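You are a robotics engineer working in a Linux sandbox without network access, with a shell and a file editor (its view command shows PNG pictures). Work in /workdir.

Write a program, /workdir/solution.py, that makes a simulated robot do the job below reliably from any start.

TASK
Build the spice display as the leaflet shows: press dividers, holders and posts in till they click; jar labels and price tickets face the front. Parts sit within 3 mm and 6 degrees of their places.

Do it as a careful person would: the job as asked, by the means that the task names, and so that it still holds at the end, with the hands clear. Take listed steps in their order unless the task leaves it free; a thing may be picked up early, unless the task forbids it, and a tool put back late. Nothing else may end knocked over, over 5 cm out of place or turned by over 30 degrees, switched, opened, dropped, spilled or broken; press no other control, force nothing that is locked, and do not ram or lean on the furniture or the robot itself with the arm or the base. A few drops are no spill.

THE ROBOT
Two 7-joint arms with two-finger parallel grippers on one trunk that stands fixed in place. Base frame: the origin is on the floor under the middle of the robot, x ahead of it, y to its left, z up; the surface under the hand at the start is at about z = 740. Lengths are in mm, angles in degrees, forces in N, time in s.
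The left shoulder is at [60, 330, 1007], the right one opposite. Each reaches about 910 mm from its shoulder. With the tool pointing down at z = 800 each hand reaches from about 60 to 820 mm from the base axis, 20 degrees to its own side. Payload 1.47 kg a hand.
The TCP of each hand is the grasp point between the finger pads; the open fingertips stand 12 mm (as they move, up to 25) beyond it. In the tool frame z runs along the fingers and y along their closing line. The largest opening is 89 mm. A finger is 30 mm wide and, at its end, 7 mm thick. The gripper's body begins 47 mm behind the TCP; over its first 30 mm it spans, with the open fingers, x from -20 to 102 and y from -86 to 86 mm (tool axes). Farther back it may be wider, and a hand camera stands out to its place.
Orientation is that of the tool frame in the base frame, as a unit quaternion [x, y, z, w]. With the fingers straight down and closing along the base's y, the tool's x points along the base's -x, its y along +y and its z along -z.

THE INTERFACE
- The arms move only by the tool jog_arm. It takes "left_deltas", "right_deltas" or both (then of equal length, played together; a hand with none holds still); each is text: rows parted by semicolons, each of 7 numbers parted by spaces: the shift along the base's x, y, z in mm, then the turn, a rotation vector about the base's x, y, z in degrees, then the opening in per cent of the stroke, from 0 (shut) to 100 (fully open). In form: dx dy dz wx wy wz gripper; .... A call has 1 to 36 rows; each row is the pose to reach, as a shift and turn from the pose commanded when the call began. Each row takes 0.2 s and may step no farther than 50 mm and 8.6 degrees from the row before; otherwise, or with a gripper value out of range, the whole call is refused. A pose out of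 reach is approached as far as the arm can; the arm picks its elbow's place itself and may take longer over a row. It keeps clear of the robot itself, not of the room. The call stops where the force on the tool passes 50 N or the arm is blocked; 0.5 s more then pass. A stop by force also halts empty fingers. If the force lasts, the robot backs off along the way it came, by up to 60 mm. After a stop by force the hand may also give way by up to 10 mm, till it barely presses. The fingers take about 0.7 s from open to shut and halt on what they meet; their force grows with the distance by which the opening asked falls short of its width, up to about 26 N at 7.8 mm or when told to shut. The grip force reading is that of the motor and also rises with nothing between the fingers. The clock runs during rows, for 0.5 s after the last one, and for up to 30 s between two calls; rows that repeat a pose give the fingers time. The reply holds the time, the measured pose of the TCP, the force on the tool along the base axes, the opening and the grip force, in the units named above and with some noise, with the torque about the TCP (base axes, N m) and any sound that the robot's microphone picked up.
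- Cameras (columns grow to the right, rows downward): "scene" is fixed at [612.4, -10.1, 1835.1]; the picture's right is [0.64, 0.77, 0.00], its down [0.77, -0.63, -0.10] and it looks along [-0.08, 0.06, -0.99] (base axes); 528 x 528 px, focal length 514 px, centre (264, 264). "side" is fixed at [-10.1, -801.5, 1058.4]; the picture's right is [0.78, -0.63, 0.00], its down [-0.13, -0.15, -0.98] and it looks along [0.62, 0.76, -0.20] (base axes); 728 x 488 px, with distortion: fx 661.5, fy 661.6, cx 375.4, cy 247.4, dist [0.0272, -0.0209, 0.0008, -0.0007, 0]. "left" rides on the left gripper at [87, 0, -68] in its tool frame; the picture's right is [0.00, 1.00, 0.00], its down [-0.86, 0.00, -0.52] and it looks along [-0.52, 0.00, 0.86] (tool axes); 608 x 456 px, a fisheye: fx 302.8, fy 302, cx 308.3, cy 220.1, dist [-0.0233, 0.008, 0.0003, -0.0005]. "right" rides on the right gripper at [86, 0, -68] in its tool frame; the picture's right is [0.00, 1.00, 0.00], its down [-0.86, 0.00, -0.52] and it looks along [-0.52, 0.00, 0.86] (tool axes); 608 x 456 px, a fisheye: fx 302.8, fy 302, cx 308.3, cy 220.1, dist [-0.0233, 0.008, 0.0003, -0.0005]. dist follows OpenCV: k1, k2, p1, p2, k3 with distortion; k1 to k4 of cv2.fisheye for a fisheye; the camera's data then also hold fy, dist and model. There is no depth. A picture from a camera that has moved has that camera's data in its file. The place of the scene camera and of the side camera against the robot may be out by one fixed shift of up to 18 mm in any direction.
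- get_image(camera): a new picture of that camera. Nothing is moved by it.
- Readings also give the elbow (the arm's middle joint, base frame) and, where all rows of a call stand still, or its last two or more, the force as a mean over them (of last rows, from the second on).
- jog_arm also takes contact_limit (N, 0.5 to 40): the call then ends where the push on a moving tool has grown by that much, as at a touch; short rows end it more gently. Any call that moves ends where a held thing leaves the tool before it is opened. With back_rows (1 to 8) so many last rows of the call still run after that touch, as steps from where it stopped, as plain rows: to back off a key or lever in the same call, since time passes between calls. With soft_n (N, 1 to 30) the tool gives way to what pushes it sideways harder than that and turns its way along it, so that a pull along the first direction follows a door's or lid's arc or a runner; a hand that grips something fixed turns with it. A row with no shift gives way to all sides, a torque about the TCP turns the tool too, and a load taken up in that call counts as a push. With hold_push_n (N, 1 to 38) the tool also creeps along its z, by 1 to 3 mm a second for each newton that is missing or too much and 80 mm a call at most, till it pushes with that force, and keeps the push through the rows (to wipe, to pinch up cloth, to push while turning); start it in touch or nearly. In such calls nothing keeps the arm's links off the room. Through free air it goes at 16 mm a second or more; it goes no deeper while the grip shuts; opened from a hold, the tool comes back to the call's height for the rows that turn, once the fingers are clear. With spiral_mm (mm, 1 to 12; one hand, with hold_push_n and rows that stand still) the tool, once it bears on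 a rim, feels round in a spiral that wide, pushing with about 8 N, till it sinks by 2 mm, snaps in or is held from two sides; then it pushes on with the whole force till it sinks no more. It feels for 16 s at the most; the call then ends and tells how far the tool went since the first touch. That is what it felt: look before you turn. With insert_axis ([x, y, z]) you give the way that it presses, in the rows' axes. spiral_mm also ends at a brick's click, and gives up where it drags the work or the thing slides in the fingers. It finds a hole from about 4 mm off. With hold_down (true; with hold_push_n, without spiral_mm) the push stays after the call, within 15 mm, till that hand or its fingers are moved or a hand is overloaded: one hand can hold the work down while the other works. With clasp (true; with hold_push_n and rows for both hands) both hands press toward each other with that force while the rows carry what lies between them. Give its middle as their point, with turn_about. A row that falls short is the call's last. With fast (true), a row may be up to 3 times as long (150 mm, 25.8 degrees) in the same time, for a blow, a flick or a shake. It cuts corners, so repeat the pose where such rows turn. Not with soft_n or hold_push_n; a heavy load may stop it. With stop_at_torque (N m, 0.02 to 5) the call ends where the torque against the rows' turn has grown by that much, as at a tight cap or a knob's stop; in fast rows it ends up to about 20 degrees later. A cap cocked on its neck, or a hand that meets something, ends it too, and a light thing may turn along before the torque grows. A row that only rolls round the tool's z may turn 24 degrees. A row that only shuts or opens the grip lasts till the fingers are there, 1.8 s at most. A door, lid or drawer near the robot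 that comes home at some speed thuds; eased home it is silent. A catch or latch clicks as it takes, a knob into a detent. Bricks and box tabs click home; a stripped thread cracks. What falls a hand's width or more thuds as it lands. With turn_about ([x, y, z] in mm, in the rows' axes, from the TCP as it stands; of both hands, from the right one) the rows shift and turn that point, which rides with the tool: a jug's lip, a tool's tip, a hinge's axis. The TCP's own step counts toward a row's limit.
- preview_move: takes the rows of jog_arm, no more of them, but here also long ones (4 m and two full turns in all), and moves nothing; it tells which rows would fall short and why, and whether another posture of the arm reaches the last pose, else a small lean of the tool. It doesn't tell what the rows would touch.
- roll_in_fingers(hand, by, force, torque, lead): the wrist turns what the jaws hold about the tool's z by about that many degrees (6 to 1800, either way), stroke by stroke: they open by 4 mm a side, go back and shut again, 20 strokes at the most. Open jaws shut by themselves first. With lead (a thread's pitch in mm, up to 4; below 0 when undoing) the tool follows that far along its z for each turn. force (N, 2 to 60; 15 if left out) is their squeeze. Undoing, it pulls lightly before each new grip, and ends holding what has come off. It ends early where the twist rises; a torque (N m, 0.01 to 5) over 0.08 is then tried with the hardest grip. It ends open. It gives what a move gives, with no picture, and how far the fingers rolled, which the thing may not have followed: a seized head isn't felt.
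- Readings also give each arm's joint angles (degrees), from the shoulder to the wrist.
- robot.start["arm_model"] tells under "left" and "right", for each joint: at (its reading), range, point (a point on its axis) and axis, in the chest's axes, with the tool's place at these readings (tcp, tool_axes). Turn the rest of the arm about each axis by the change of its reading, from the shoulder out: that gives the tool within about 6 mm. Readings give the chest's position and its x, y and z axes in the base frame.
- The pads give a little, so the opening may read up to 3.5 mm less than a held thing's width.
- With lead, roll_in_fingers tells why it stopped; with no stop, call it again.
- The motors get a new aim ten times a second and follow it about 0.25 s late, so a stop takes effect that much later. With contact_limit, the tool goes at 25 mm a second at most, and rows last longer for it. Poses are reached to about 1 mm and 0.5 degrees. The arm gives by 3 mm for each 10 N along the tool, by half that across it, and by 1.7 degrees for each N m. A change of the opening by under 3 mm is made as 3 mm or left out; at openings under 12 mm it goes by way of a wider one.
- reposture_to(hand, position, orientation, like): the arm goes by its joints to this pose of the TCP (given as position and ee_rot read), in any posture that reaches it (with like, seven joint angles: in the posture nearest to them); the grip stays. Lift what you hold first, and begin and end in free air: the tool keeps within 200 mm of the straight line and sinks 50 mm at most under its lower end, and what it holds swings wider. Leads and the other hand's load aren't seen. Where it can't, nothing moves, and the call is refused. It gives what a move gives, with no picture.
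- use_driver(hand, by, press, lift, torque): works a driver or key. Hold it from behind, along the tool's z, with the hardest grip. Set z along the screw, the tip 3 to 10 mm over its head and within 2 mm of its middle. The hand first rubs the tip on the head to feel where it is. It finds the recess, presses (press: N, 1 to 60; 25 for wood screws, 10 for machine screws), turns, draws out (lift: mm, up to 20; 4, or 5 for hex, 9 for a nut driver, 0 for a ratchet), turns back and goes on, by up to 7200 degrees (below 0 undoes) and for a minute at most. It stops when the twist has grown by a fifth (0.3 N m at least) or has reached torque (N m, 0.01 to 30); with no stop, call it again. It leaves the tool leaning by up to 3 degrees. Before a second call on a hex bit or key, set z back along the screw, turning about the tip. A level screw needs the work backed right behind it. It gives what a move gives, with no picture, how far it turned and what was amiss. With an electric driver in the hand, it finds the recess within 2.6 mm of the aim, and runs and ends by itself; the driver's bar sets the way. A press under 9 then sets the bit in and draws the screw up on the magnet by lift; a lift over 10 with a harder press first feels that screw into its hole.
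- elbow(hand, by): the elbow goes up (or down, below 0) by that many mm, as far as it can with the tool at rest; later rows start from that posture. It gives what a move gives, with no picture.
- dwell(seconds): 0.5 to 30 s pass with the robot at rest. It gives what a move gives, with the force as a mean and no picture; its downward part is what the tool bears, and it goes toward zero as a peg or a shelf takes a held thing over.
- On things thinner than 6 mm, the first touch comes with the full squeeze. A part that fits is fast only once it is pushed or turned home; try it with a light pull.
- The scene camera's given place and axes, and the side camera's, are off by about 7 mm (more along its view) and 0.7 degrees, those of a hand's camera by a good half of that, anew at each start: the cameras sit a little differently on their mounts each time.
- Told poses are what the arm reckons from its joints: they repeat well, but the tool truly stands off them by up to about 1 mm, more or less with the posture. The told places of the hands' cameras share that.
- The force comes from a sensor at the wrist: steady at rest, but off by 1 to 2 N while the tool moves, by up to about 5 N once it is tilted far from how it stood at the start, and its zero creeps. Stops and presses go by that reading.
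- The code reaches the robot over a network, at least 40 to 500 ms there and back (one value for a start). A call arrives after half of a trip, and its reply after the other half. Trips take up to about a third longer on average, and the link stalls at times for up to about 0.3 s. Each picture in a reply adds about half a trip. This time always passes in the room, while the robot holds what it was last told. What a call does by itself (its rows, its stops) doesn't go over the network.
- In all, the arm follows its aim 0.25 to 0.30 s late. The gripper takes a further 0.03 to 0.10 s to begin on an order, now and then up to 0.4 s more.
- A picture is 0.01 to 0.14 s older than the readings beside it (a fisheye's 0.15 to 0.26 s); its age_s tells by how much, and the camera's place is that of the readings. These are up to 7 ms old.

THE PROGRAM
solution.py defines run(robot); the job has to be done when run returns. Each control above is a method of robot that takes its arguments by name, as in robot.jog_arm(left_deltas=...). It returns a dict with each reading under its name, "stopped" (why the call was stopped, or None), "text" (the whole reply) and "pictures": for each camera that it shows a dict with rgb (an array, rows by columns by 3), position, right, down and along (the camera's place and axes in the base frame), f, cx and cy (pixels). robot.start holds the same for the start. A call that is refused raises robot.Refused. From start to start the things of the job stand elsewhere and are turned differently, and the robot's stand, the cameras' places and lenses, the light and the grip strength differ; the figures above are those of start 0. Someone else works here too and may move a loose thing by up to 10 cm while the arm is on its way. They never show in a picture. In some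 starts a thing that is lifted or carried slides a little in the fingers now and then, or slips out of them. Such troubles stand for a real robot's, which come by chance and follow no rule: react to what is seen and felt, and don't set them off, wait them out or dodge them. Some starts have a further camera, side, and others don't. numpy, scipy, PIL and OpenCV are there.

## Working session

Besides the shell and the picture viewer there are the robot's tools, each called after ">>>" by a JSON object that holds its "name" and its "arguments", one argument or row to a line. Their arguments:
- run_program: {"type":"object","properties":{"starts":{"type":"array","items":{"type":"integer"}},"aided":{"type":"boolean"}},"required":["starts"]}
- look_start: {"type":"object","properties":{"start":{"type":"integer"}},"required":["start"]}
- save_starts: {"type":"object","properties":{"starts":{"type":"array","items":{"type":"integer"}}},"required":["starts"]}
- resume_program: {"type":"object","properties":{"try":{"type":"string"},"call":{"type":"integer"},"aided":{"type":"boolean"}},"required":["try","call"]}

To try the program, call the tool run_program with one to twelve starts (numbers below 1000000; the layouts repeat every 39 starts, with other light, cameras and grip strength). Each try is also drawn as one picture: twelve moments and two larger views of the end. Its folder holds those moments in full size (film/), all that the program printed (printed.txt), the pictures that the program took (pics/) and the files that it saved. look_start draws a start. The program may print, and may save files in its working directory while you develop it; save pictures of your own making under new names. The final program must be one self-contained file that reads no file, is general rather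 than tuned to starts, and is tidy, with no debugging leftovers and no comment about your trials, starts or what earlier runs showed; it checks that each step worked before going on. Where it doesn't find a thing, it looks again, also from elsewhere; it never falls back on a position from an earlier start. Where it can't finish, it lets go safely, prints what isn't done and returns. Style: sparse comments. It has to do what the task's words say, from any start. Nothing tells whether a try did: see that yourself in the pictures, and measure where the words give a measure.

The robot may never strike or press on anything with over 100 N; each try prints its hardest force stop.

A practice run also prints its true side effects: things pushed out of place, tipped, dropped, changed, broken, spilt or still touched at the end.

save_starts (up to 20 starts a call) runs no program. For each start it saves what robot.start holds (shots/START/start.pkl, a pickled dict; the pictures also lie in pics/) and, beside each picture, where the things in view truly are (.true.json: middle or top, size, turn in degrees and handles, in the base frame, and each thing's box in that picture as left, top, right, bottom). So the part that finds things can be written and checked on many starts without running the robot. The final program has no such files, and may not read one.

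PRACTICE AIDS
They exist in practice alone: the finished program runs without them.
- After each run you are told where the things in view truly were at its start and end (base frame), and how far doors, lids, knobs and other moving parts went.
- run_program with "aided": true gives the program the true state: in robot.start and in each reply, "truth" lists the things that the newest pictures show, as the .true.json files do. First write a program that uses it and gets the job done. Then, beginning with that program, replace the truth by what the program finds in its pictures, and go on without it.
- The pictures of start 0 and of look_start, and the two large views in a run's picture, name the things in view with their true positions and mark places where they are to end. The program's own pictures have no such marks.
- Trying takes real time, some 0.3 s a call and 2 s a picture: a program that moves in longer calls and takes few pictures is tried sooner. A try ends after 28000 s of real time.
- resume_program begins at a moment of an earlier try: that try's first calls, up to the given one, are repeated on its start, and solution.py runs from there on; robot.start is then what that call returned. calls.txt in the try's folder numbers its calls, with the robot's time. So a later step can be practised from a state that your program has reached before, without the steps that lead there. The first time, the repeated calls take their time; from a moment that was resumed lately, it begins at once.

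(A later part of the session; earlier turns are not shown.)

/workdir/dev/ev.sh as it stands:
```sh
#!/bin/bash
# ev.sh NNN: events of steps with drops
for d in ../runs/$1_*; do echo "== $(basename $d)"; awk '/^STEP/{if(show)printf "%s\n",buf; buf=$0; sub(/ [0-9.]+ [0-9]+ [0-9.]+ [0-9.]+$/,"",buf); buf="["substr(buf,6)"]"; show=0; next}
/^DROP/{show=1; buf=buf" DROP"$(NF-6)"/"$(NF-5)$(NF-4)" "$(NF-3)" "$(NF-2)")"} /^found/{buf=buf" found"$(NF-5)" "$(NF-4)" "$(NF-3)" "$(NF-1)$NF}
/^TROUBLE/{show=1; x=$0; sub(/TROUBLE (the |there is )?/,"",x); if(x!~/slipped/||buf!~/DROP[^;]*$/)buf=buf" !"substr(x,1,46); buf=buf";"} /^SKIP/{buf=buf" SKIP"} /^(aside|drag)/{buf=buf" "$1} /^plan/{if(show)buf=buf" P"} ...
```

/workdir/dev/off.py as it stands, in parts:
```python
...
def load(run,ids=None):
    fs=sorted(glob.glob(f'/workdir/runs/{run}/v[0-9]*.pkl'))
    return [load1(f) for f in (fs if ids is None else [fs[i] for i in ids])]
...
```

>>> {"name": "run_program", "arguments": {
  "starts": [236,238,241,244,252,254,259,265,270],
  "aided": true
}}

```text
start 236: the program ran to its end; ended at 2075 s after 725 calls; force stops 0; side effects: none; picture: runs/036_start236/film.png
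truly, at the start (base frame, mm): header sign middle [694.0, -336.0, 779.0], turned 90.0 degrees; red price ticket middle [539.0, 179.0, 770.0], turned -88.0 degrees; chilli flake jar middle [736.0, 265.0, 794.0], turned -74.0 degrees; chilli flake jar middle [634.0, 342.0, 794.0], turned -110.0 degrees; yellow price ticket middle [534.0, 339.0, 770.0], turned -88.0 degrees; five spice jar middle [739.0, 185.0, 794.0], turned -80.0 degrees; five spice jar middle [636.0, 262.0, 794.0], turned -63.0 degrees; green price ticket middle [536.0, 259.0, 770.0], turned -88.0 degrees; green pepper jar middle [734.0, 345.0, 794.0], turned -98.0 degrees; green pepper jar middle [639.0, 182.0, 794.0], turned -105.0 degrees; lane divider middle [568.0, -262.0, 768.0], turned -90.0 degrees; lane divider middle [568.0, -314.0, 768.0], turned -90.0 degrees; lane divider middle [568.0, -366.0, 768.0], turned -90.0 degrees; lane divider middle [568.0, -418.0, 768.0], turned -90.0 degrees; ticket holder middle [703.0, -195.0, 746.0], turned 15.0 degrees; ticket holder middle [663.0, -340.0, 758.0], turned -90.0 degrees
truly, at the end (base frame, mm): header sign middle [737.0, -39.0, 901.0], turned 90.0 degrees; red price ticket middle [599.0, 19.0, 780.0], turned -90.0 degrees; chilli flake jar middle [690.0, 18.0, 800.0], turned -90.0 degrees; chilli flake jar middle [638.0, 18.0, 800.0], turned -90.0 degrees; yellow price ticket middle [600.0, -39.0, 780.0], turned -90.0 degrees; five spice jar middle [637.0, -40.0, 800.0], turned -90.0 degrees; five spice jar middle [690.0, -39.0, 800.0], turned -90.0 degrees; green price ticket middle [600.0, -97.0, 780.0], turned -90.0 degrees; green pepper jar middle [638.0, -98.0, 800.0], turned -90.0 degrees; green pepper jar middle [691.0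, -97.0, 800.0], turned -90.0 degrees; lane divider middle [660.0, 47.0, 774.0], turned -90.0 degrees; lane divider middle [660.0, -11.0, 774.0], turned -90.0 degrees; lane divider middle [660.0, -69.0, 774.0], turned -90.0 degrees; lane divider middle [660.0, -127.0, 774.0], turned -90.0 degrees; ticket holder middle [598.0, 18.0, 764.0], turned 90.0 degrees; ticket holder middle [599.0, -39.0, 765.0], turned -90.0 degrees
The display is built.

start 238: the program ran to its end; ended at 2253 s after 816 calls; force stops 0; side effects: none; picture: runs/036_start238/film.png
truly, at the start (base frame, mm): header sign middle [538.0, -159.0, 779.0], turned -70.0 degrees; red price ticket middle [398.0, 280.0, 770.0], turned -90.0 degrees; chilli flake jar middle [598.0, 360.0, 794.0], turned -76.0 degrees; chilli flake jar middle [498.0, 440.0, 794.0], turned -112.0 degrees; yellow price ticket middle [398.0, 440.0, 770.0], turned -90.0 degrees; five spice jar middle [598.0, 280.0, 794.0], turned -82.0 degrees; five spice jar middle [498.0, 360.0, 794.0], turned -65.0 degrees; green price ticket middle [398.0, 360.0, 770.0], turned -90.0 degrees; green pepper jar middle [598.0, 440.0, 794.0], turned -100.0 degrees; green pepper jar middle [498.0, 280.0, 794.0], turned -107.0 degrees; lane divider middle [404.0, -181.0, 768.0], turned -78.0 degrees; lane divider middle [415.0, -232.0, 768.0], turned -78.0 degrees; lane divider middle [425.0, -282.0, 768.0], turned -78.0 degrees; lane divider middle [436.0, -333.0, 768.0], turned -78.0 degrees; ticket holder middle [496.0, -157.0, 758.0], turned -78.0 degrees; ticket holder middle [513.0, -237.0, 758.0], turned -78.0 degrees
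truly, at the end (base frame, mm): header sign middle [586.0, 60.0, 901.0], turned -90.0 degrees; red price ticket middle [448.0, 118.0, 780.0], turned -90.0 degrees; chilli flake jar middle [539.0, 117.0, 800.0], turned -90.0 degrees; chilli flake jar middle [487.0, 118.0, 800.0], turned -91.0 degrees; yellow price ticket middle [449.0, 60.0, 780.0], turned -90.0 degrees; five spice jar middle [487.0, 61.0, 800.0], turned -90.0 degrees; five spice jar middle [539.0, 59.0, 800.0], turned -91.0 degrees; green price ticket middle [448.0, 2.0, 780.0], turned -90.0 degrees; green pepper jar middle [488.0, 1.0, 800.0], turned -90.0 degrees; green pepper jar middle [540.0, 3.0, 800.0], turned -90.0 degrees; lane divider middle [510.0, 147.0, 774.0], turned -90.0 degrees; lane divider middle [510.0, 89.0, 774.0], turned 90.0 degrees; lane divider middle [510.0, 31.0, 774.0], turned -90.0 degrees; lane divider middle [510.0, -27.0, 774.0], turned -90.0 degrees; ticket holder middle [448.0, 2.0, 764.0], turned -90.0 degrees; ticket holder middle [448.0, 118.0, 764.0], turned 90.0 degrees
The display is built.

start 241: the program ran to its end; ended at 1616 s after 604 calls; force stops 0; side effects: none; picture: runs/036_start241/film.png
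truly, at the start (base frame, mm): header sign middle [619.0, -186.0, 779.0], turned 77.0 degrees; red price ticket middle [448.0, 280.0, 770.0], turned -90.0 degrees; chilli flake jar middle [648.0, 360.0, 794.0], turned -76.0 degrees; chilli flake jar middle [548.0, 440.0, 794.0], turned -112.0 degrees; yellow price ticket middle [448.0, 440.0, 770.0], turned -90.0 degrees; five spice jar middle [648.0, 280.0, 794.0], turned -82.0 degrees; five spice jar middle [548.0, 360.0, 794.0], turned -65.0 degrees; green price ticket middle [448.0, 360.0, 770.0], turned -90.0 degrees; green pepper jar middle [648.0, 440.0, 794.0], turned -100.0 degrees; green pepper jar middle [548.0, 280.0, 794.0], turned -107.0 degrees; lane divider middle [468.0, -162.0, 768.0], turned -90.0 degrees; lane divider middle [468.0, -214.0, 768.0], turned -90.0 degrees; lane divider middle [468.0, -266.0, 768.0], turned -90.0 degrees; lane divider middle [468.0, -318.0, 768.0], turned -90.0 degrees; ticket holder middle [563.0, -158.0, 758.0], turned -90.0 degrees; ticket holder middle [563.0, -240.0, 758.0], turned -90.0 degrees
truly, at the end (base frame, mm): header sign middle [636.0, 61.0, 901.0], turned 90.0 degrees; red price ticket middle [498.0, 119.0, 780.0], turned -90.0 degrees; chilli flake jar middle [589.0, 118.0, 800.0], turned -90.0 degrees; chilli flake jar middle [536.0, 117.0, 800.0], turned -91.0 degrees; yellow price ticket middle [498.0, 60.0, 780.0], turned -90.0 degrees; five spice jar middle [537.0, 60.0, 800.0], turned -90.0 degrees; five spice jar middle [588.0, 60.0, 800.0], turned -90.0 degrees; green price ticket middle [498.0, 2.0, 780.0], turned -90.0 degrees; green pepper jar middle [537.0, 2.0, 800.0], turned -91.0 degrees; green pepper jar middle [589.0, 3.0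, 800.0], turned -89.0 degrees; lane divider middle [559.0, 147.0, 774.0], turned -90.0 degrees; lane divider middle [559.0, 89.0, 774.0], turned -90.0 degrees; lane divider middle [560.0, 31.0, 774.0], turned -90.0 degrees; lane divider middle [560.0, -27.0, 774.0], turned -90.0 degrees; ticket holder middle [498.0, 60.0, 764.0], turned -90.0 degrees; ticket holder middle [498.0, 2.0, 764.0], turned -90.0 degrees
The display is built.

start 244: the program ran to its end; ended at 1671 s after 582 calls; force stops 0; side effects: none; picture: runs/036_start244/film.png
truly, at the start (base frame, mm): header sign middle [647.0, -379.0, 777.0], turned 91.0 degrees; red price ticket middle [498.0, 280.0, 770.0], turned -90.0 degrees; chilli flake jar middle [698.0, 360.0, 794.0], turned -76.0 degrees; chilli flake jar middle [598.0, 440.0, 794.0], turned -112.0 degrees; yellow price ticket middle [498.0, 440.0, 770.0], turned -90.0 degrees; five spice jar middle [698.0, 280.0, 794.0], turned -82.0 degrees; five spice jar middle [598.0, 360.0, 794.0], turned -65.0 degrees; green price ticket middle [498.0, 360.0, 770.0], turned -90.0 degrees; green pepper jar middle [698.0, 440.0, 794.0], turned -100.0 degrees; green pepper jar middle [598.0, 280.0, 794.0], turned -107.0 degrees; lane divider middle [518.0, -162.0, 768.0], turned -90.0 degrees; lane divider middle [518.0, -214.0, 768.0], turned -90.0 degrees; lane divider middle [518.0, -266.0, 768.0], turned -90.0 degrees; lane divider middle [518.0, -318.0, 768.0], turned -90.0 degrees; ticket holder middle [613.0, -158.0, 758.0], turned -90.0 degrees; ticket holder middle [613.0, -240.0, 758.0], turned -90.0 degrees
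truly, at the end (base frame, mm): header sign middle [687.0, 60.0, 901.0], turned 90.0 degrees; red price ticket middle [548.0, 119.0, 780.0], turned -90.0 degrees; chilli flake jar middle [639.0, 118.0, 800.0], turned -91.0 degrees; chilli flake jar middle [587.0, 119.0, 800.0], turned -90.0 degrees; yellow price ticket middle [549.0, 61.0, 780.0], turned -90.0 degrees; five spice jar middle [587.0, 60.0, 800.0], turned -91.0 degrees; five spice jar middle [640.0, 61.0, 800.0], turned -91.0 degrees; green price ticket middle [549.0, 2.0, 780.0], turned -90.0 degrees; green pepper jar middle [588.0, 3.0, 800.0], turned -90.0 degrees; green pepper jar middle [639.0, 2.0, 800.0], turned -90.0 degrees; lane divider middle [610.0, 147.0, 774.0], turned -90.0 degrees; lane divider middle [610.0, 89.0, 774.0], turned -90.0 degrees; lane divider middle [610.0, 31.0, 774.0], turned -90.0 degrees; lane divider middle [610.0, -27.0, 774.0], turned -90.0 degrees; ticket holder middle [548.0, 119.0, 764.0], turned -90.0 degrees; ticket holder middle [548.0, 61.0, 764.0], turned -90.0 degrees
The display is built.

start 252: the program ran to its end; ended at 1902 s after 676 calls; force stops 1, the hardest at 50 N; side effects: none; picture: runs/036_start252/film.png
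truly, at the start (base frame, mm): header sign middle [597.0, -354.0, 779.0], turned -87.0 degrees; red price ticket middle [448.0, 180.0, 770.0], turned -90.0 degrees; chilli flake jar middle [648.0, 260.0, 794.0], turned -76.0 degrees; chilli flake jar middle [548.0, 340.0, 794.0], turned -112.0 degrees; yellow price ticket middle [448.0, 340.0, 770.0], turned -90.0 degrees; five spice jar middle [648.0, 180.0, 794.0], turned -82.0 degrees; five spice jar middle [548.0, 260.0, 794.0], turned -65.0 degrees; green price ticket middle [448.0, 260.0, 770.0], turned -90.0 degrees; green pepper jar middle [648.0, 340.0, 794.0], turned -100.0 degrees; green pepper jar middle [548.0, 180.0, 794.0], turned -107.0 degrees; lane divider middle [468.0, -262.0, 768.0], turned -90.0 degrees; lane divider middle [468.0, -314.0, 768.0], turned -90.0 degrees; lane divider middle [468.0, -366.0, 768.0], turned -90.0 degrees; lane divider middle [468.0, -418.0, 768.0], turned -90.0 degrees; ticket holder middle [563.0, -258.0, 758.0], turned -90.0 degrees; ticket holder middle [563.0, -340.0, 758.0], turned -90.0 degrees
truly, at the end (base frame, mm): header sign middle [637.0, -40.0, 901.0], turned -90.0 degrees; red price ticket middle [499.0, 19.0, 780.0], turned -90.0 degrees; chilli flake jar middle [537.0, 18.0, 800.0], turned -90.0 degrees; chilli flake jar middle [589.0, 18.0, 800.0], turned -91.0 degrees; yellow price ticket middle [498.0, -39.0, 780.0], turned -90.0 degrees; five spice jar middle [537.0, -39.0, 800.0], turned -89.0 degrees; five spice jar middle [589.0, -40.0, 800.0], turned -90.0 degrees; green price ticket middle [498.0, -97.0, 780.0], turned -90.0 degrees; green pepper jar middle [538.0, -98.0, 800.0], turned -89.0 degrees; green pepper jar middle [590.0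, -98.0, 800.0], turned -90.0 degrees; lane divider middle [560.0, 47.0, 774.0], turned -90.0 degrees; lane divider middle [560.0, -11.0, 774.0], turned -90.0 degrees; lane divider middle [560.0, -69.0, 774.0], turned -90.0 degrees; lane divider middle [560.0, -127.0, 774.0], turned -90.0 degrees; ticket holder middle [498.0, 19.0, 764.0], turned -90.0 degrees; ticket holder middle [498.0, -39.0, 764.0], turned -90.0 degrees
The display is built.

start 254: the program ran to its end; ended at 2742 s after 974 calls; force stops 1, the hardest at 52 N; side effects: none; picture: runs/036_start254/film.png
truly, at the start (base frame, mm): header sign middle [623.0, -329.0, 779.0], turned -87.0 degrees; red price ticket middle [446.0, 229.0, 770.0], turned -87.0 degrees; chilli flake jar middle [642.0, 318.0, 794.0], turned -73.0 degrees; chilli flake jar middle [538.0, 394.0, 794.0], turned -109.0 degrees; yellow price ticket middle [438.0, 389.0, 770.0], turned -87.0 degrees; five spice jar middle [646.0, 239.0, 794.0], turned -79.0 degrees; five spice jar middle [542.0, 314.0, 794.0], turned -62.0 degrees; green price ticket middle [442.0, 309.0, 770.0], turned -87.0 degrees; green pepper jar middle [649.0, 416.0, 794.0], turned 1.0 degrees; green pepper jar middle [546.0, 234.0, 794.0], turned -104.0 degrees; lane divider middle [468.0, -212.0, 768.0], turned -90.0 degrees; lane divider middle [468.0, -264.0, 768.0], turned -90.0 degrees; lane divider middle [468.0, -316.0, 768.0], turned -90.0 degrees; lane divider middle [468.0, -368.0, 768.0], turned -90.0 degrees; ticket holder middle [563.0, -208.0, 758.0], turned -90.0 degrees; ticket holder middle [563.0, -290.0, 758.0], turned -90.0 degrees
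truly, at the end (base frame, mm): header sign middle [437.0, -314.0, 788.0], turned -94.0 degrees; red price ticket middle [504.0, 64.0, 780.0], turned -94.0 degrees; chilli flake jar middle [594.0, 58.0, 800.0], turned -94.0 degrees; chilli flake jar middle [538.0, 394.0, 794.0], turned -109.0 degrees; yellow price ticket middle [500.0, 7.0, 780.0], turned -94.0 degrees; five spice jar middle [538.0, 4.0, 800.0], turned -94.0 degrees; five spice jar middle [591.0, 0.0, 800.0], turned -94.0 degrees; green price ticket middle [496.0, -52.0, 780.0], turned -94.0 degrees; green pepper jar middle [649.0, 416.0, 794.0], turned 1.0 degrees; green pepper jar middle [587.0, -58.0, 800.0], turned -93.0 degrees; lane divider middle [567.0, 89.0, 774.0], turned -94.0 degrees; lane divider middle [564.0, 31.0, 774.0], turned -94.0 degrees; lane divider middle [472.0, -291.0, 756.0], turned 89.0 degrees; lane divider middle [560.0, -27.0, 774.0], turned -94.0 degrees; ticket holder middle [504.0, 64.0, 764.0], turned -94.0 degrees; ticket holder middle [500.0, 7.0, 764.0], turned 86.0 degrees
Not done: divider 4 dev step limit
Stopped: dev time limit. Not done: front red jar, front green jar, sign

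start 259: the program ran to its end; ended at 2221 s after 777 calls; force stops 0; side effects: none; picture: runs/036_start259/film.png
truly, at the start (base frame, mm): header sign middle [664.0, -340.0, 779.0], turned -90.0 degrees; red price ticket middle [498.0, 180.0, 770.0], turned -90.0 degrees; chilli flake jar middle [698.0, 260.0, 794.0], turned -76.0 degrees; chilli flake jar middle [598.0, 340.0, 794.0], turned -112.0 degrees; yellow price ticket middle [498.0, 340.0, 770.0], turned -90.0 degrees; five spice jar middle [698.0, 180.0, 794.0], turned -82.0 degrees; five spice jar middle [598.0, 260.0, 794.0], turned -65.0 degrees; green price ticket middle [498.0, 260.0, 770.0], turned -90.0 degrees; green pepper jar middle [698.0, 340.0, 794.0], turned -100.0 degrees; green pepper jar middle [598.0, 180.0, 794.0], turned -107.0 degrees; lane divider middle [518.0, -262.0, 768.0], turned -90.0 degrees; lane divider middle [518.0, -314.0, 768.0], turned -90.0 degrees; lane divider middle [518.0, -366.0, 768.0], turned -90.0 degrees; lane divider middle [518.0, -418.0, 768.0], turned -90.0 degrees; ticket holder middle [613.0, -258.0, 758.0], turned -90.0 degrees; ticket holder middle [613.0, -340.0, 758.0], turned -90.0 degrees
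truly, at the end (base frame, mm): header sign middle [687.0, -39.0, 901.0], turned -90.0 degrees; red price ticket middle [549.0, 19.0, 780.0], turned -90.0 degrees; chilli flake jar middle [640.0, 18.0, 800.0], turned -90.0 degrees; chilli flake jar middle [587.0, 18.0, 800.0], turned -91.0 degrees; yellow price ticket middle [549.0, -40.0, 780.0], turned -90.0 degrees; five spice jar middle [588.0, -39.0, 800.0], turned -90.0 degrees; five spice jar middle [640.0, -39.0, 800.0], turned -90.0 degrees; green price ticket middle [548.0, -98.0, 780.0], turned -90.0 degrees; green pepper jar middle [588.0, -98.0, 800.0], turned -89.0 degrees; green pepper jar middle [640.0, -98.0, 800.0], turned -90.0 degrees; lane divider middle [610.0, 47.0, 774.0], turned -90.0 degrees; lane divider middle [610.0, -11.0, 774.0], turned -90.0 degrees; lane divider middle [610.0, -69.0, 774.0], turned -90.0 degrees; lane divider middle [610.0, -127.0, 774.0], turned -90.0 degrees; ticket holder middle [548.0, -39.0, 764.0], turned -90.0 degrees; ticket holder middle [548.0, 19.0, 764.0], turned -90.0 degrees
The display is built.

start 265: the program ran to its end; ended at 1775 s after 599 calls; force stops 0; side effects: none; picture: runs/036_start265/film.png
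truly, at the start (base frame, mm): header sign middle [564.0, -140.0, 779.0], turned -90.0 degrees; red price ticket middle [405.0, 370.0, 770.0], turned -85.0 degrees; chilli flake jar middle [597.0, 468.0, 794.0], turned -71.0 degrees; chilli flake jar middle [490.0, 538.0, 794.0], turned -107.0 degrees; yellow price ticket middle [391.0, 530.0, 770.0], turned -85.0 degrees; five spice jar middle [604.0, 388.0, 794.0], turned -77.0 degrees; five spice jar middle [497.0, 459.0, 794.0], turned -60.0 degrees; green price ticket middle [398.0, 450.0, 770.0], turned -85.0 degrees; green pepper jar middle [590.0, 547.0, 794.0], turned -95.0 degrees; green pepper jar middle [498.0, 387.0, 794.0], turned -167.0 degrees; lane divider middle [418.0, -62.0, 768.0], turned -90.0 degrees; lane divider middle [418.0, -114.0, 768.0], turned -90.0 degrees; lane divider middle [418.0, -166.0, 768.0], turned -90.0 degrees; lane divider middle [418.0, -218.0, 768.0], turned -90.0 degrees; ticket holder middle [513.0, -58.0, 758.0], turned -90.0 degrees; ticket holder middle [624.0, -288.0, 746.0], turned 175.0 degrees
truly, at the end (base frame, mm): header sign middle [587.0, 161.0, 901.0], turned -90.0 degrees; red price ticket middle [449.0, 219.0, 780.0], turned -90.0 degrees; chilli flake jar middle [540.0, 218.0, 800.0], turned -90.0 degrees; chilli flake jar middle [488.0, 218.0, 800.0], turned -90.0 degrees; yellow price ticket middle [449.0, 160.0, 780.0], turned -90.0 degrees; five spice jar middle [488.0, 160.0, 800.0], turned -90.0 degrees; five spice jar middle [539.0, 160.0, 800.0], turned -90.0 degrees; green price ticket middle [449.0, 102.0, 780.0], turned -90.0 degrees; green pepper jar middle [540.0, 102.0, 800.0], turned -90.0 degrees; green pepper jar middle [487.0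, 102.0, 800.0], turned -91.0 degrees; lane divider middle [510.0, 247.0, 774.0], turned -90.0 degrees; lane divider middle [510.0, 189.0, 774.0], turned -90.0 degrees; lane divider middle [510.0, 131.0, 774.0], turned -90.0 degrees; lane divider middle [510.0, 73.0, 774.0], turned -90.0 degrees; ticket holder middle [448.0, 219.0, 764.0], turned -90.0 degrees; ticket holder middle [448.0, 160.0, 764.0], turned 90.0 degrees
The display is built.

start 270: the program ran to its end; ended at 1491 s after 596 calls; force stops 0; side effects: none; picture: runs/036_start270/film.png
truly, at the start (base frame, mm): header sign middle [714.0, -145.0, 779.0], turned -162.0 degrees; red price ticket middle [498.0, 330.0, 770.0], turned -90.0 degrees; chilli flake jar middle [698.0, 410.0, 794.0], turned -76.0 degrees; chilli flake jar middle [598.0, 490.0, 794.0], turned -112.0 degrees; yellow price ticket middle [498.0, 490.0, 770.0], turned -90.0 degrees; five spice jar middle [698.0, 330.0, 794.0], turned -82.0 degrees; five spice jar middle [598.0, 410.0, 794.0], turned -65.0 degrees; green price ticket middle [498.0, 410.0, 770.0], turned -90.0 degrees; green pepper jar middle [698.0, 490.0, 794.0], turned -100.0 degrees; green pepper jar middle [598.0, 330.0, 794.0], turned -107.0 degrees; lane divider middle [504.0, -130.0, 768.0], turned -78.0 degrees; lane divider middle [514.0, -181.0, 768.0], turned -78.0 degrees; lane divider middle [525.0, -232.0, 768.0], turned -78.0 degrees; lane divider middle [536.0, -283.0, 768.0], turned -78.0 degrees; ticket holder middle [596.0, -107.0, 758.0], turned -78.0 degrees; ticket holder middle [613.0, -187.0, 758.0], turned -78.0 degrees
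truly, at the end (base frame, mm): header sign middle [687.0, 110.0, 901.0], turned -90.0 degrees; red price ticket middle [548.0, 168.0, 780.0], turned -90.0 degrees; chilli flake jar middle [589.0, 168.0, 800.0], turned -90.0 degrees; chilli flake jar middle [639.0, 168.0, 800.0], turned -90.0 degrees; yellow price ticket middle [549.0, 111.0, 780.0], turned -90.0 degrees; five spice jar middle [588.0, 111.0, 800.0], turned -90.0 degrees; five spice jar middle [640.0, 111.0, 800.0], turned -90.0 degrees; green price ticket middle [549.0, 52.0, 780.0], turned -90.0 degrees; green pepper jar middle [588.0, 52.0, 800.0], turned -90.0 degrees; green pepper jar middle [640.0, 53.0, 800.0], turned -90.0 degrees; lane divider middle [610.0, 197.0, 774.0], turned -90.0 degrees; lane divider middle [610.0, 81.0, 774.0], turned -90.0 degrees; lane divider middle [610.0, 23.0, 774.0], turned -90.0 degrees; lane divider middle [610.0, 139.0, 774.0], turned 90.0 degrees; ticket holder middle [548.0, 169.0, 764.0], turned -90.0 degrees; ticket holder middle [548.0, 53.0, 764.0], turned -90.0 degrees
The display is built.
```

```bash
cd /workdir/dev; bash ev.sh 036 | cut -c1-420 | grep -vE "^\[[a-z 0-9]*\] DROP[^;]*; found[^ ]* [^ ]* [^ ]* [^ ]* P (miss )?OK$" | head -50
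```

```text
== 036_start236
[yellow ticket] DROP15/23(586.0 36.9 814.6); found(586.5 37.4 757.3 t0.0)0.95 P found(586.5 37.5 757.3 t0.1)1.02 P found(586.5 37.8 757.3 t0.0)1.0 P found(588.8 38.1 757.4 t4.1)1.06 P miss !yellow ticket slipped out of the fingers; found(599.2 -41.6 759.6 t0.2)0.91 P OK
[back green jar] !green jar slipped out of the fingers; found(634.6 185.3 751.2 t0.1)1.2 P OK
== 036_start238
[divider 2] !divider slipped out of the fingers; found(428.3 -238.1 757.2 t90.0)1.08 drag found(421.1 -229.5 754.6 t91.7)1.16 drag found(419.1 -226.5 757.2 t90.0)1.1 drag found(417.3 -224.0 755.6 t92.2)1.17 drag found(402.9 -210.1 755.1 t89.9)1.04 P miss !divider has to be pressed in its middle; P OK
[holder 2] found(491.2 -434.9 746.5 t90.0)1.2 DROP26/26(448.7 59.2 777.6); found(401.8 65.6 760.6 t180.0)1.13 P OK
[front yellow jar] !yellow jar slipped out of the fingers; found(599.5 285.0 752.6 t0.1)1.17 P OK
== 036_start241
[divider 4] !divider slipped out of the fingers; found(468.7 -318.4 751.2 t0.5)1.14 P OK
== 036_start244
== 036_start252
[post 1] DROP11/22(646.9 -81.2 827.8); found(654.2 -214.7 753.5 t84.4)0.97 P miss miss !post has turned in the fingers; aside P found(422.6 -354.9 758.1 t90.0)1.02 P OK
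[post 2] DROP9/22(653.5 -296.5 828.7); found(505.1 -146.1 763.9 t90.0)0.92 drag found(653.7 -295.4 761.1 t0.1)0.89 P OK
== 036_start254
[divider 2] DROP2/20(469.0 -264.0 781.5); found(469.0 -263.6 752.5 t0.6)0.97 P found(354.3 -183.0 748.0 t0.1)0.92 OK
[divider 4] !divider was not found; SKIP
[post 2] miss miss miss miss !post would not go in; P miss miss miss miss !post would not go in; aside P found(424.5 -262.4 775.3 t98.7)0.8 P OK
[holder 2] DROP25/25(499.9 5.8 777.5); found(508.2 9.6 766.1 t0.0)0.88 P !fingers did not close on the holder (0.0 mm); found(504.0 7.8 764.3 t90.0)0.96 P found(514.2 6.1 778.4 t180.0)0.87 drag found(471.9 7.3 749.4 t34.5)1.15 P OK
[holder 3] aside DROP1/47(461.9 -9.4 832.0); found(444.1 -59.8 746.4 t90.0)1.21 aside P P OK
== 036_start259
[holder 3] DROP23/23(547.3 -96.2 777.2); found(557.4 -96.4 767.3 t89.2)1.1 drag found(505.4 -92.6 745.9 t90.0)1.23 P OK
[green ticket] DROP11/23(517.1 117.4 816.3); found(520.5 100.1 741.0 t90.0)1.3 P !fingers did not close on the green ticket (0.0; found(524.7 115.6 741.1 t90.0)1.28 drag found(448.7 76.4 741.1 t90.0)1.32 P !green ticket has turned in the fingers; P OK
== 036_start265
== 036_start270
```

```bash
cd /workdir/dev; for s in 252 254; do echo == $s; n=$(grep -nE "force on the tool pass|passed|over 50|50 N|blocked" ../runs/036_start$s/log.txt | head -1 | cut -d: -f1); sed -n "$((n-40)),$((n+6))p" ../runs/036_start$s/log.txt | grep -vE "^(fit|sight|base)" | cut -c1-250 | tail -22; done
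```

```text
== 252
  #355 t1063 jog r (552.4 -265.3 874.9 y-105 t0) F[0.1 0.8 0. ] g35.3 q[11, 12, -4, 119, 1, 50, -68]   
  #356 t1066 jog r (562.5 -258.7 824.9 y-90 t0) F[0.2 0.5 0. ] g35.3 q[10, 18, -2, 119, 1, 43, -82]   
  #357 view 84 right eye [ 564. -170.  892.]
  #358 t1068 jog r (562.4 -258.7 824.9 y-90 t0) F[0.3 0.4 0.2] g35.3 q[10, 18, -2, 119, 1, 43, -82]   
  #359 t1071 jog r (562.5 -258.3 781.2 y-90 t0) F[0.2 0.5 0.4] g35.3 q[12, 23, -4, 120, 2, 37, -83] 7  
  #360 t1073 jog r (562.7 -258.3 781.2 y-90 t0) F[0.5 0.8 0.3] g9.1 q[12, 23, -4, 120, 2, 37, -83]   
  #361 t1075 jog r (562.4 -258.4 795.4 y-90 t0) F[0.2 0.8 0. ] g8.9 q[12, 22, -4, 120, 2, 39, -83] 25  
  #362 t1080 jog l (499.8 399.6 1016.3 y180 t0) F[ 0.4 -0.4 -0.2] g29.5 q[8, -6, -16, 116, -2, 71, -7]   
  #363 t1085 jog r (497.7 18.4 805.7 y-90 t0) F[0.1 0.6 0.1] g8.9 q[32, 29, 7, 106, -5, 46, -48]   
  #364 t1092 jog l (364.2 50.4 928.3 y12 t34) F[ 0.8 -0.2 -0.3] g29.5 q[40, -20, 11, 151, -43, 33, -81]   
  #365 t1093 jog l (351.8 18.7 921.8 y-0 t37) F[ 0.7  0.1 -0.3] g29.5 q[41, -15, 15, 148, -51, 34, -84]   
  #366 view 85 left eye [241.  22. 922.]
  #367 view 86 right eye [499. 107. 873.]
align 0 (497.9 17.9 776.4 y-0.3 t0.1) 1.0 0.29 True [85, 86]
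  #368 t1097 jog r (497.9 18.0 798.1 y-90 t0) F[0.1 0.7 0. ] g8.9 q[34, 29, 5, 106, -4, 44, -49]   
  #369 t1101 jog r (498.0 18.2 786.8 y-90 t1) F[0.2 1.  0. ] g8.9 q[34, 31, 5, 106, -4, 43, -48] 30 row 16 (right hand): the force on the tool passed its limit at 50 N (the readings are from after the stop) heard: snap stops so far: 1, the hardest at
seat holder True (498.3 17.7 757.2 y-0.0 t0.3) (498.3 17.0 757.5 y-0.1 t0.0)
  #370 t1103 jog r (498.0 18.2 786.8 y-90 t0) F[0.3 0.7 0.6] g8.9 q[34, 31, 5, 106, -4, 43, -48] 24 row 9 (right hand): touch stops so far: 1, the hardest at 50 N
  #371 t1105 jog r (498.0 18.2 786.7 y-90 t0) F[ 0.3  0.7 -0.1] g24.7 q[34, 31, 5, 106, -4, 43, -48]   stops so far: 1, the hardest at 50 N
  #372 t1107 jog r (498.4 17.8 826.4 y-90 t0) F[0.  0.8 0.1] g24.7 q[34, 27, 6, 105, -4, 48, -49]   stops so far: 1, the hardest at 50 N
STEP holder 2 1107.1 372 205.63 1754.55
plan holder (562.1 -340.4 751.5 y-0.0 t0.0) 0.27 right (562.1 -340.4 781.5 y-90 t0) 35 right (498.2 -41.0 787.5 y-90 t0) 25
== 254
  #356 t1113 jog r (636.1 90.2 859.3 y-150 t16) F[ 0.8  1.7 -0.1] g28.5 q[20, 46, 23, 77, -25, 46, 20]   
  #357 t1116 jog r (636.5 90.6 934.7 y-150 t16) F[0.8 1.7 0.1] g28.8 q[20, 42, 25, 71, -22, 55, 18]   
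STEP post 2 1115.5 357 262.28 1644.83
plan post (666.6 -349.4 762.5 y0.0 t0.1) 0.02 right (666.4 -349.4 873.5 y-180 t0) 39 right (636.2 -69.5 869.6 y-150 t0) 29
  #358 t1117 jog r (636.6 90.5 934.4 y-150 t16) F[0.7 1.7 0.1] g38.7 q[20, 42, 25, 71, -22, 55, 18]   
  #359 t1121 jog r (666.6 -349.2 947.8 y-180 t0) F[ 0.2  1.2 -0.3] g38.7 q[-15, 28, 17, 83, -8, 69, 3]   
  #360 view 109 right eye [ 754. -353. 1020.]
  #361 t1125 jog r (666.6 -349.2 872.9 y-180 t0) F[ 0.1  1.3 -0.3] g38.4 q[-14, 32, 16, 90, -9, 59, 4] 7  
  #362 t1127 jog r (666.6 -349.2 873.1 y-180 t0) F[0.  1.1 0. ] g12.8 q[-14, 32, 16, 90, -9, 59, 4]   
  #363 t1129 jog r (666.4 -349.1 909.6 y-180 t0) F[ 0.1  1.1 -0.5] g12.8 q[-14, 30, 16, 87, -8, 64, 3] 25  
  #364 t1134 jog r (638.7 -68.0 899.5 y-150 t1) F[-0.2  0.8 11.4] g8.0 q[6, 38, 25, 79, -16, 66, 4]   
  #365 t1137 jog l (578.6 32.0 943.2 y-60 t27) F[-0.4 -0.1  0.6] g89.0 q[12, 13, 15, 114, 22, 32, 130]   
  #366 view 110 left eye [530. 125. 964.]
  #367 view 111 right eye [716. -28. 972.]
align 0 (637.0 -69.1 779.1 y29.5 t1.0) 0.7 0.95 True [110, 111]
  #368 t1139 jog r (636.8 -69.0 898.6 y-150 t2) F[-2.2 -0.7 20.1] g8.0 q[6, 36, 26, 82, -17, 64, 4]   heard: snap
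  #369 t1143 jog r (637.4 -68.8 898.2 y-150 t2) F[-8.2 -2.1  5.8] g8.0 q[6, 36, 25, 81, -16, 64, 4] 30 row 17 (right hand): the force on the tool passed its limit at 52 N (the readings are from after the stop) stops so far: 1, the hardest at 52 N
seat post False (638.1 -69.0 777.8 y30.1 t0.3) (636.5 -69.5 758.6 y30.0 t0.0)
  #370 t1144 jog r (637.3 -68.9 898.3 y-150 t2) F[-6.3 -1.1  2.9] g8.0 q[6, 36, 25, 82, -16, 64, 4] 11.8  stops so far: 1, the hardest at 52 N
  #371 t1145 jog r (637.2 -68.9 898.3 y-150 t2) F[-4.3 -1.1  1.4] g8.0 q[6, 36, 25, 82, -16, 64, 4]   stops so far: 1, the hardest at 52 N
  #372 view 112 left eye [530. 125. 964.]
  #373 view 113 right eye [712. -29. 973.]
```

```bash
cd /workdir/dev; awk '/STEP divider 2/{s=1} /STEP post 1/{s=0} s' ../runs/036_start254/log.txt | grep -E "^(STEP|best|found|gone|TROU|plan|DROP|SKIP|aside|drag)" | cut -c1-170; python3 - <<'E'
import pickle,glob
last=None
for f in sorted(glob.glob('../runs/036_start254/v0[0-6]*.pkl')):
    d=pickle.load(open(f,'rb')); t=d['truth']
    if not t: continue
    t=t['things'] if isinstance(t,dict) else t
    s=[(x['centre'],x['yaw'],x['tilt']) for x in t if 'divider' in x['name'] and x['centre'][1]<-150]
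    if s and s!=last: print(f[-8:],s); last=s
E
```

```text
STEP divider 2 277.7 95 62.55 466.66
plan divider (468.1 -263.1 752.5 y0.1 t0.0) 0.14 right (468.1 -263.1 797.5 y-180 t0) 31 right (560.0 40.1 803.6 y-180 t0) 21
gone divider (468.0 -315.0 752.5 y-0.0 t0.0)
best divider (326.6 -260.6 748.3 y50.8 t0.0) 0.46 [27]
gone divider (468.2 -367.1 752.4 y-0.1 t0.0)
best divider None None [27]
DROP divider 2 20 (469.0 -264.0 781.5 y0.3 t0.5)
TROUBLE the divider slipped out of the fingers
best divider (469.0 -263.6 752.5 y0.3 t0.6) 0.97 [28, 29, 30, 31]
found divider (469.0 -263.6 752.5 y0.3 t0.6) 0.97
gone divider (468.0 -315.0 752.5 y-0.0 t0.0)
best divider None None [28, 29, 30, 31]
gone divider (468.2 -367.1 752.4 y-0.1 t0.0)
best divider None None [28, 29, 30, 31]
plan divider (469.0 -263.6 752.5 y0.3 t0.6) 0.14 right (469.5 -263.6 797.5 y-180 t1) 31 right (560.0 40.1 803.6 y-180 t0) 21
gone divider (468.0 -315.0 752.5 y-0.0 t0.0)
best divider (354.3 -183.0 748.0 y89.9 t0.1) 0.92 [32]
found divider (354.3 -183.0 748.0 y89.9 t0.1) 0.92
gone divider (468.2 -367.1 752.4 y-0.1 t0.0)
best divider (431.6 -264.1 758.4 y0.3 t0.5) 0.51 [32]
STEP divider 3 378.9 133 84.47 605.38
plan divider (468.2 -367.1 752.4 y-0.1 t0.0) 0.19 right (468.2 -367.1 797.4 y180 t0) 31 right (560.2 -17.9 803.6 y-180 t0) 21
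DROP divider 22 22 (560.2 -17.4 777.6 y0.1 t0.3)
TROUBLE the divider slipped out of the fingers
best divider (560.8 -18.7 760.1 y0.2 t0.2) 1.17 [36, 37, 38, 39]
found divider (560.8 -18.7 760.1 y0.2 t0.2) 1.17
plan divider (560.8 -18.7 760.1 y0.2 t0.2) 0.0 right (560.7 -18.5 805.1 y-180 t0) 31 right (560.2 -17.9 803.6 y-180 t0) 21
STEP divider 4 464.0 164 98.6 729.06
plan divider (354.3 -183.0 748.0 y89.9 t0.1) 0.47 right (354.2 -182.9 793.0 y-90 t0) 31 right (560.4 -76.3 803.6 y180 t0) 21
best divider (293.1 -60.8 745.3 y-41.1 t90.0) 0.38 [41]
best divider (341.9 -197.4 722.6 y-91.3 t67.0) 0.67 [42, 43, 44, 45]
best divider (344.1 -204.2 721.1 y-89.9 t73.2) 0.67 [46, 47, 48, 49]
best divider (343.6 -202.5 730.3 y-107.2 t62.2) 0.62 [50, 51, 52, 53]
best divider (344.0 -200.5 721.6 y-89.9 t73.4) 0.68 [54, 55, 56, 57]
best divider (343.7 -108.9 739.7 y89.8 t9.5) 0.59 [58, 59, 60, 61]
best divider (343.0 -164.3 723.3 y-89.6 t69.8) 0.67 [62, 63, 64, 65]
best divider (608.8 -591.5 735.8 y-0.9 t55.1) 0.73 [66, 67, 68, 69]
best divider (613.9 -590.2 735.8 y0.0 t67.8) 0.66 [70, 71, 72, 73]
best divider (348.9 -226.9 790.1 y163.9 t90.0) 0.76 [74, 75, 76, 77]
best divider (344.1 -201.5 723.2 y-90.1 t72.6) 0.6 [78, 79, 80, 81]
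best divider (327.0 -166.1 796.8 y-32.7 t90.2) 0.5 [82, 83, 84, 85]
best divider (438.8 614.0 741.3 y1.1 t6.1) 0.79 [86, 87, 88, 89]
best divider (441.2 663.2 798.7 y-62.3 t99.9) 0.32 [90, 91, 92, 93]
TROUBLE the divider was not found
best divider (342.1 -197.5 722.3 y-90.9 t66.3) 0.73 [94, 95, 96, 97]
best divider (344.0 -198.1 720.6 y-89.7 t77.3) 0.68 [98, 99, 100, 101]
best divider (344.7 -180.2 741.2 y88.3 t8.8) 0.57 [102, 103, 104, 105]
SKIP divider 4 dev step limit
v000.pkl [([468.0, -212.0, 768.0], -90.0, 0), ([468.0, -264.0, 768.0], -90.0, 0), ([468.0, -316.0, 768.0], -90.0, 0), ([468.0, -368.0, 768.0], -90.0, 0)]
v020.pkl [([469.0, -212.0, 768.0], -90.0, 0), ([468.0, -264.0, 768.0], -90.0, 0), ([468.0, -316.0, 768.0], -90.0, 0), ([468.0, -368.0, 768.0], -90.0, 0)]
v025.pkl [([468.0, -264.0, 768.0], -90.0, 0), ([468.0, -316.0, 768.0], -90.0, 0), ([468.0, -368.0, 768.0], -90.0, 0)]
v028.pkl [([469.0, -264.0, 768.0], -90.0, 0), ([468.0, -316.0, 768.0], -90.0, 0), ([468.0, -368.0, 768.0], -90.0, 0)]
v033.pkl [([468.0, -316.0, 768.0], -90.0, 0), ([468.0, -368.0, 768.0], -90.0, 0)]
v036.pkl [([468.0, -294.0, 756.0], 90.0, 93)]
```

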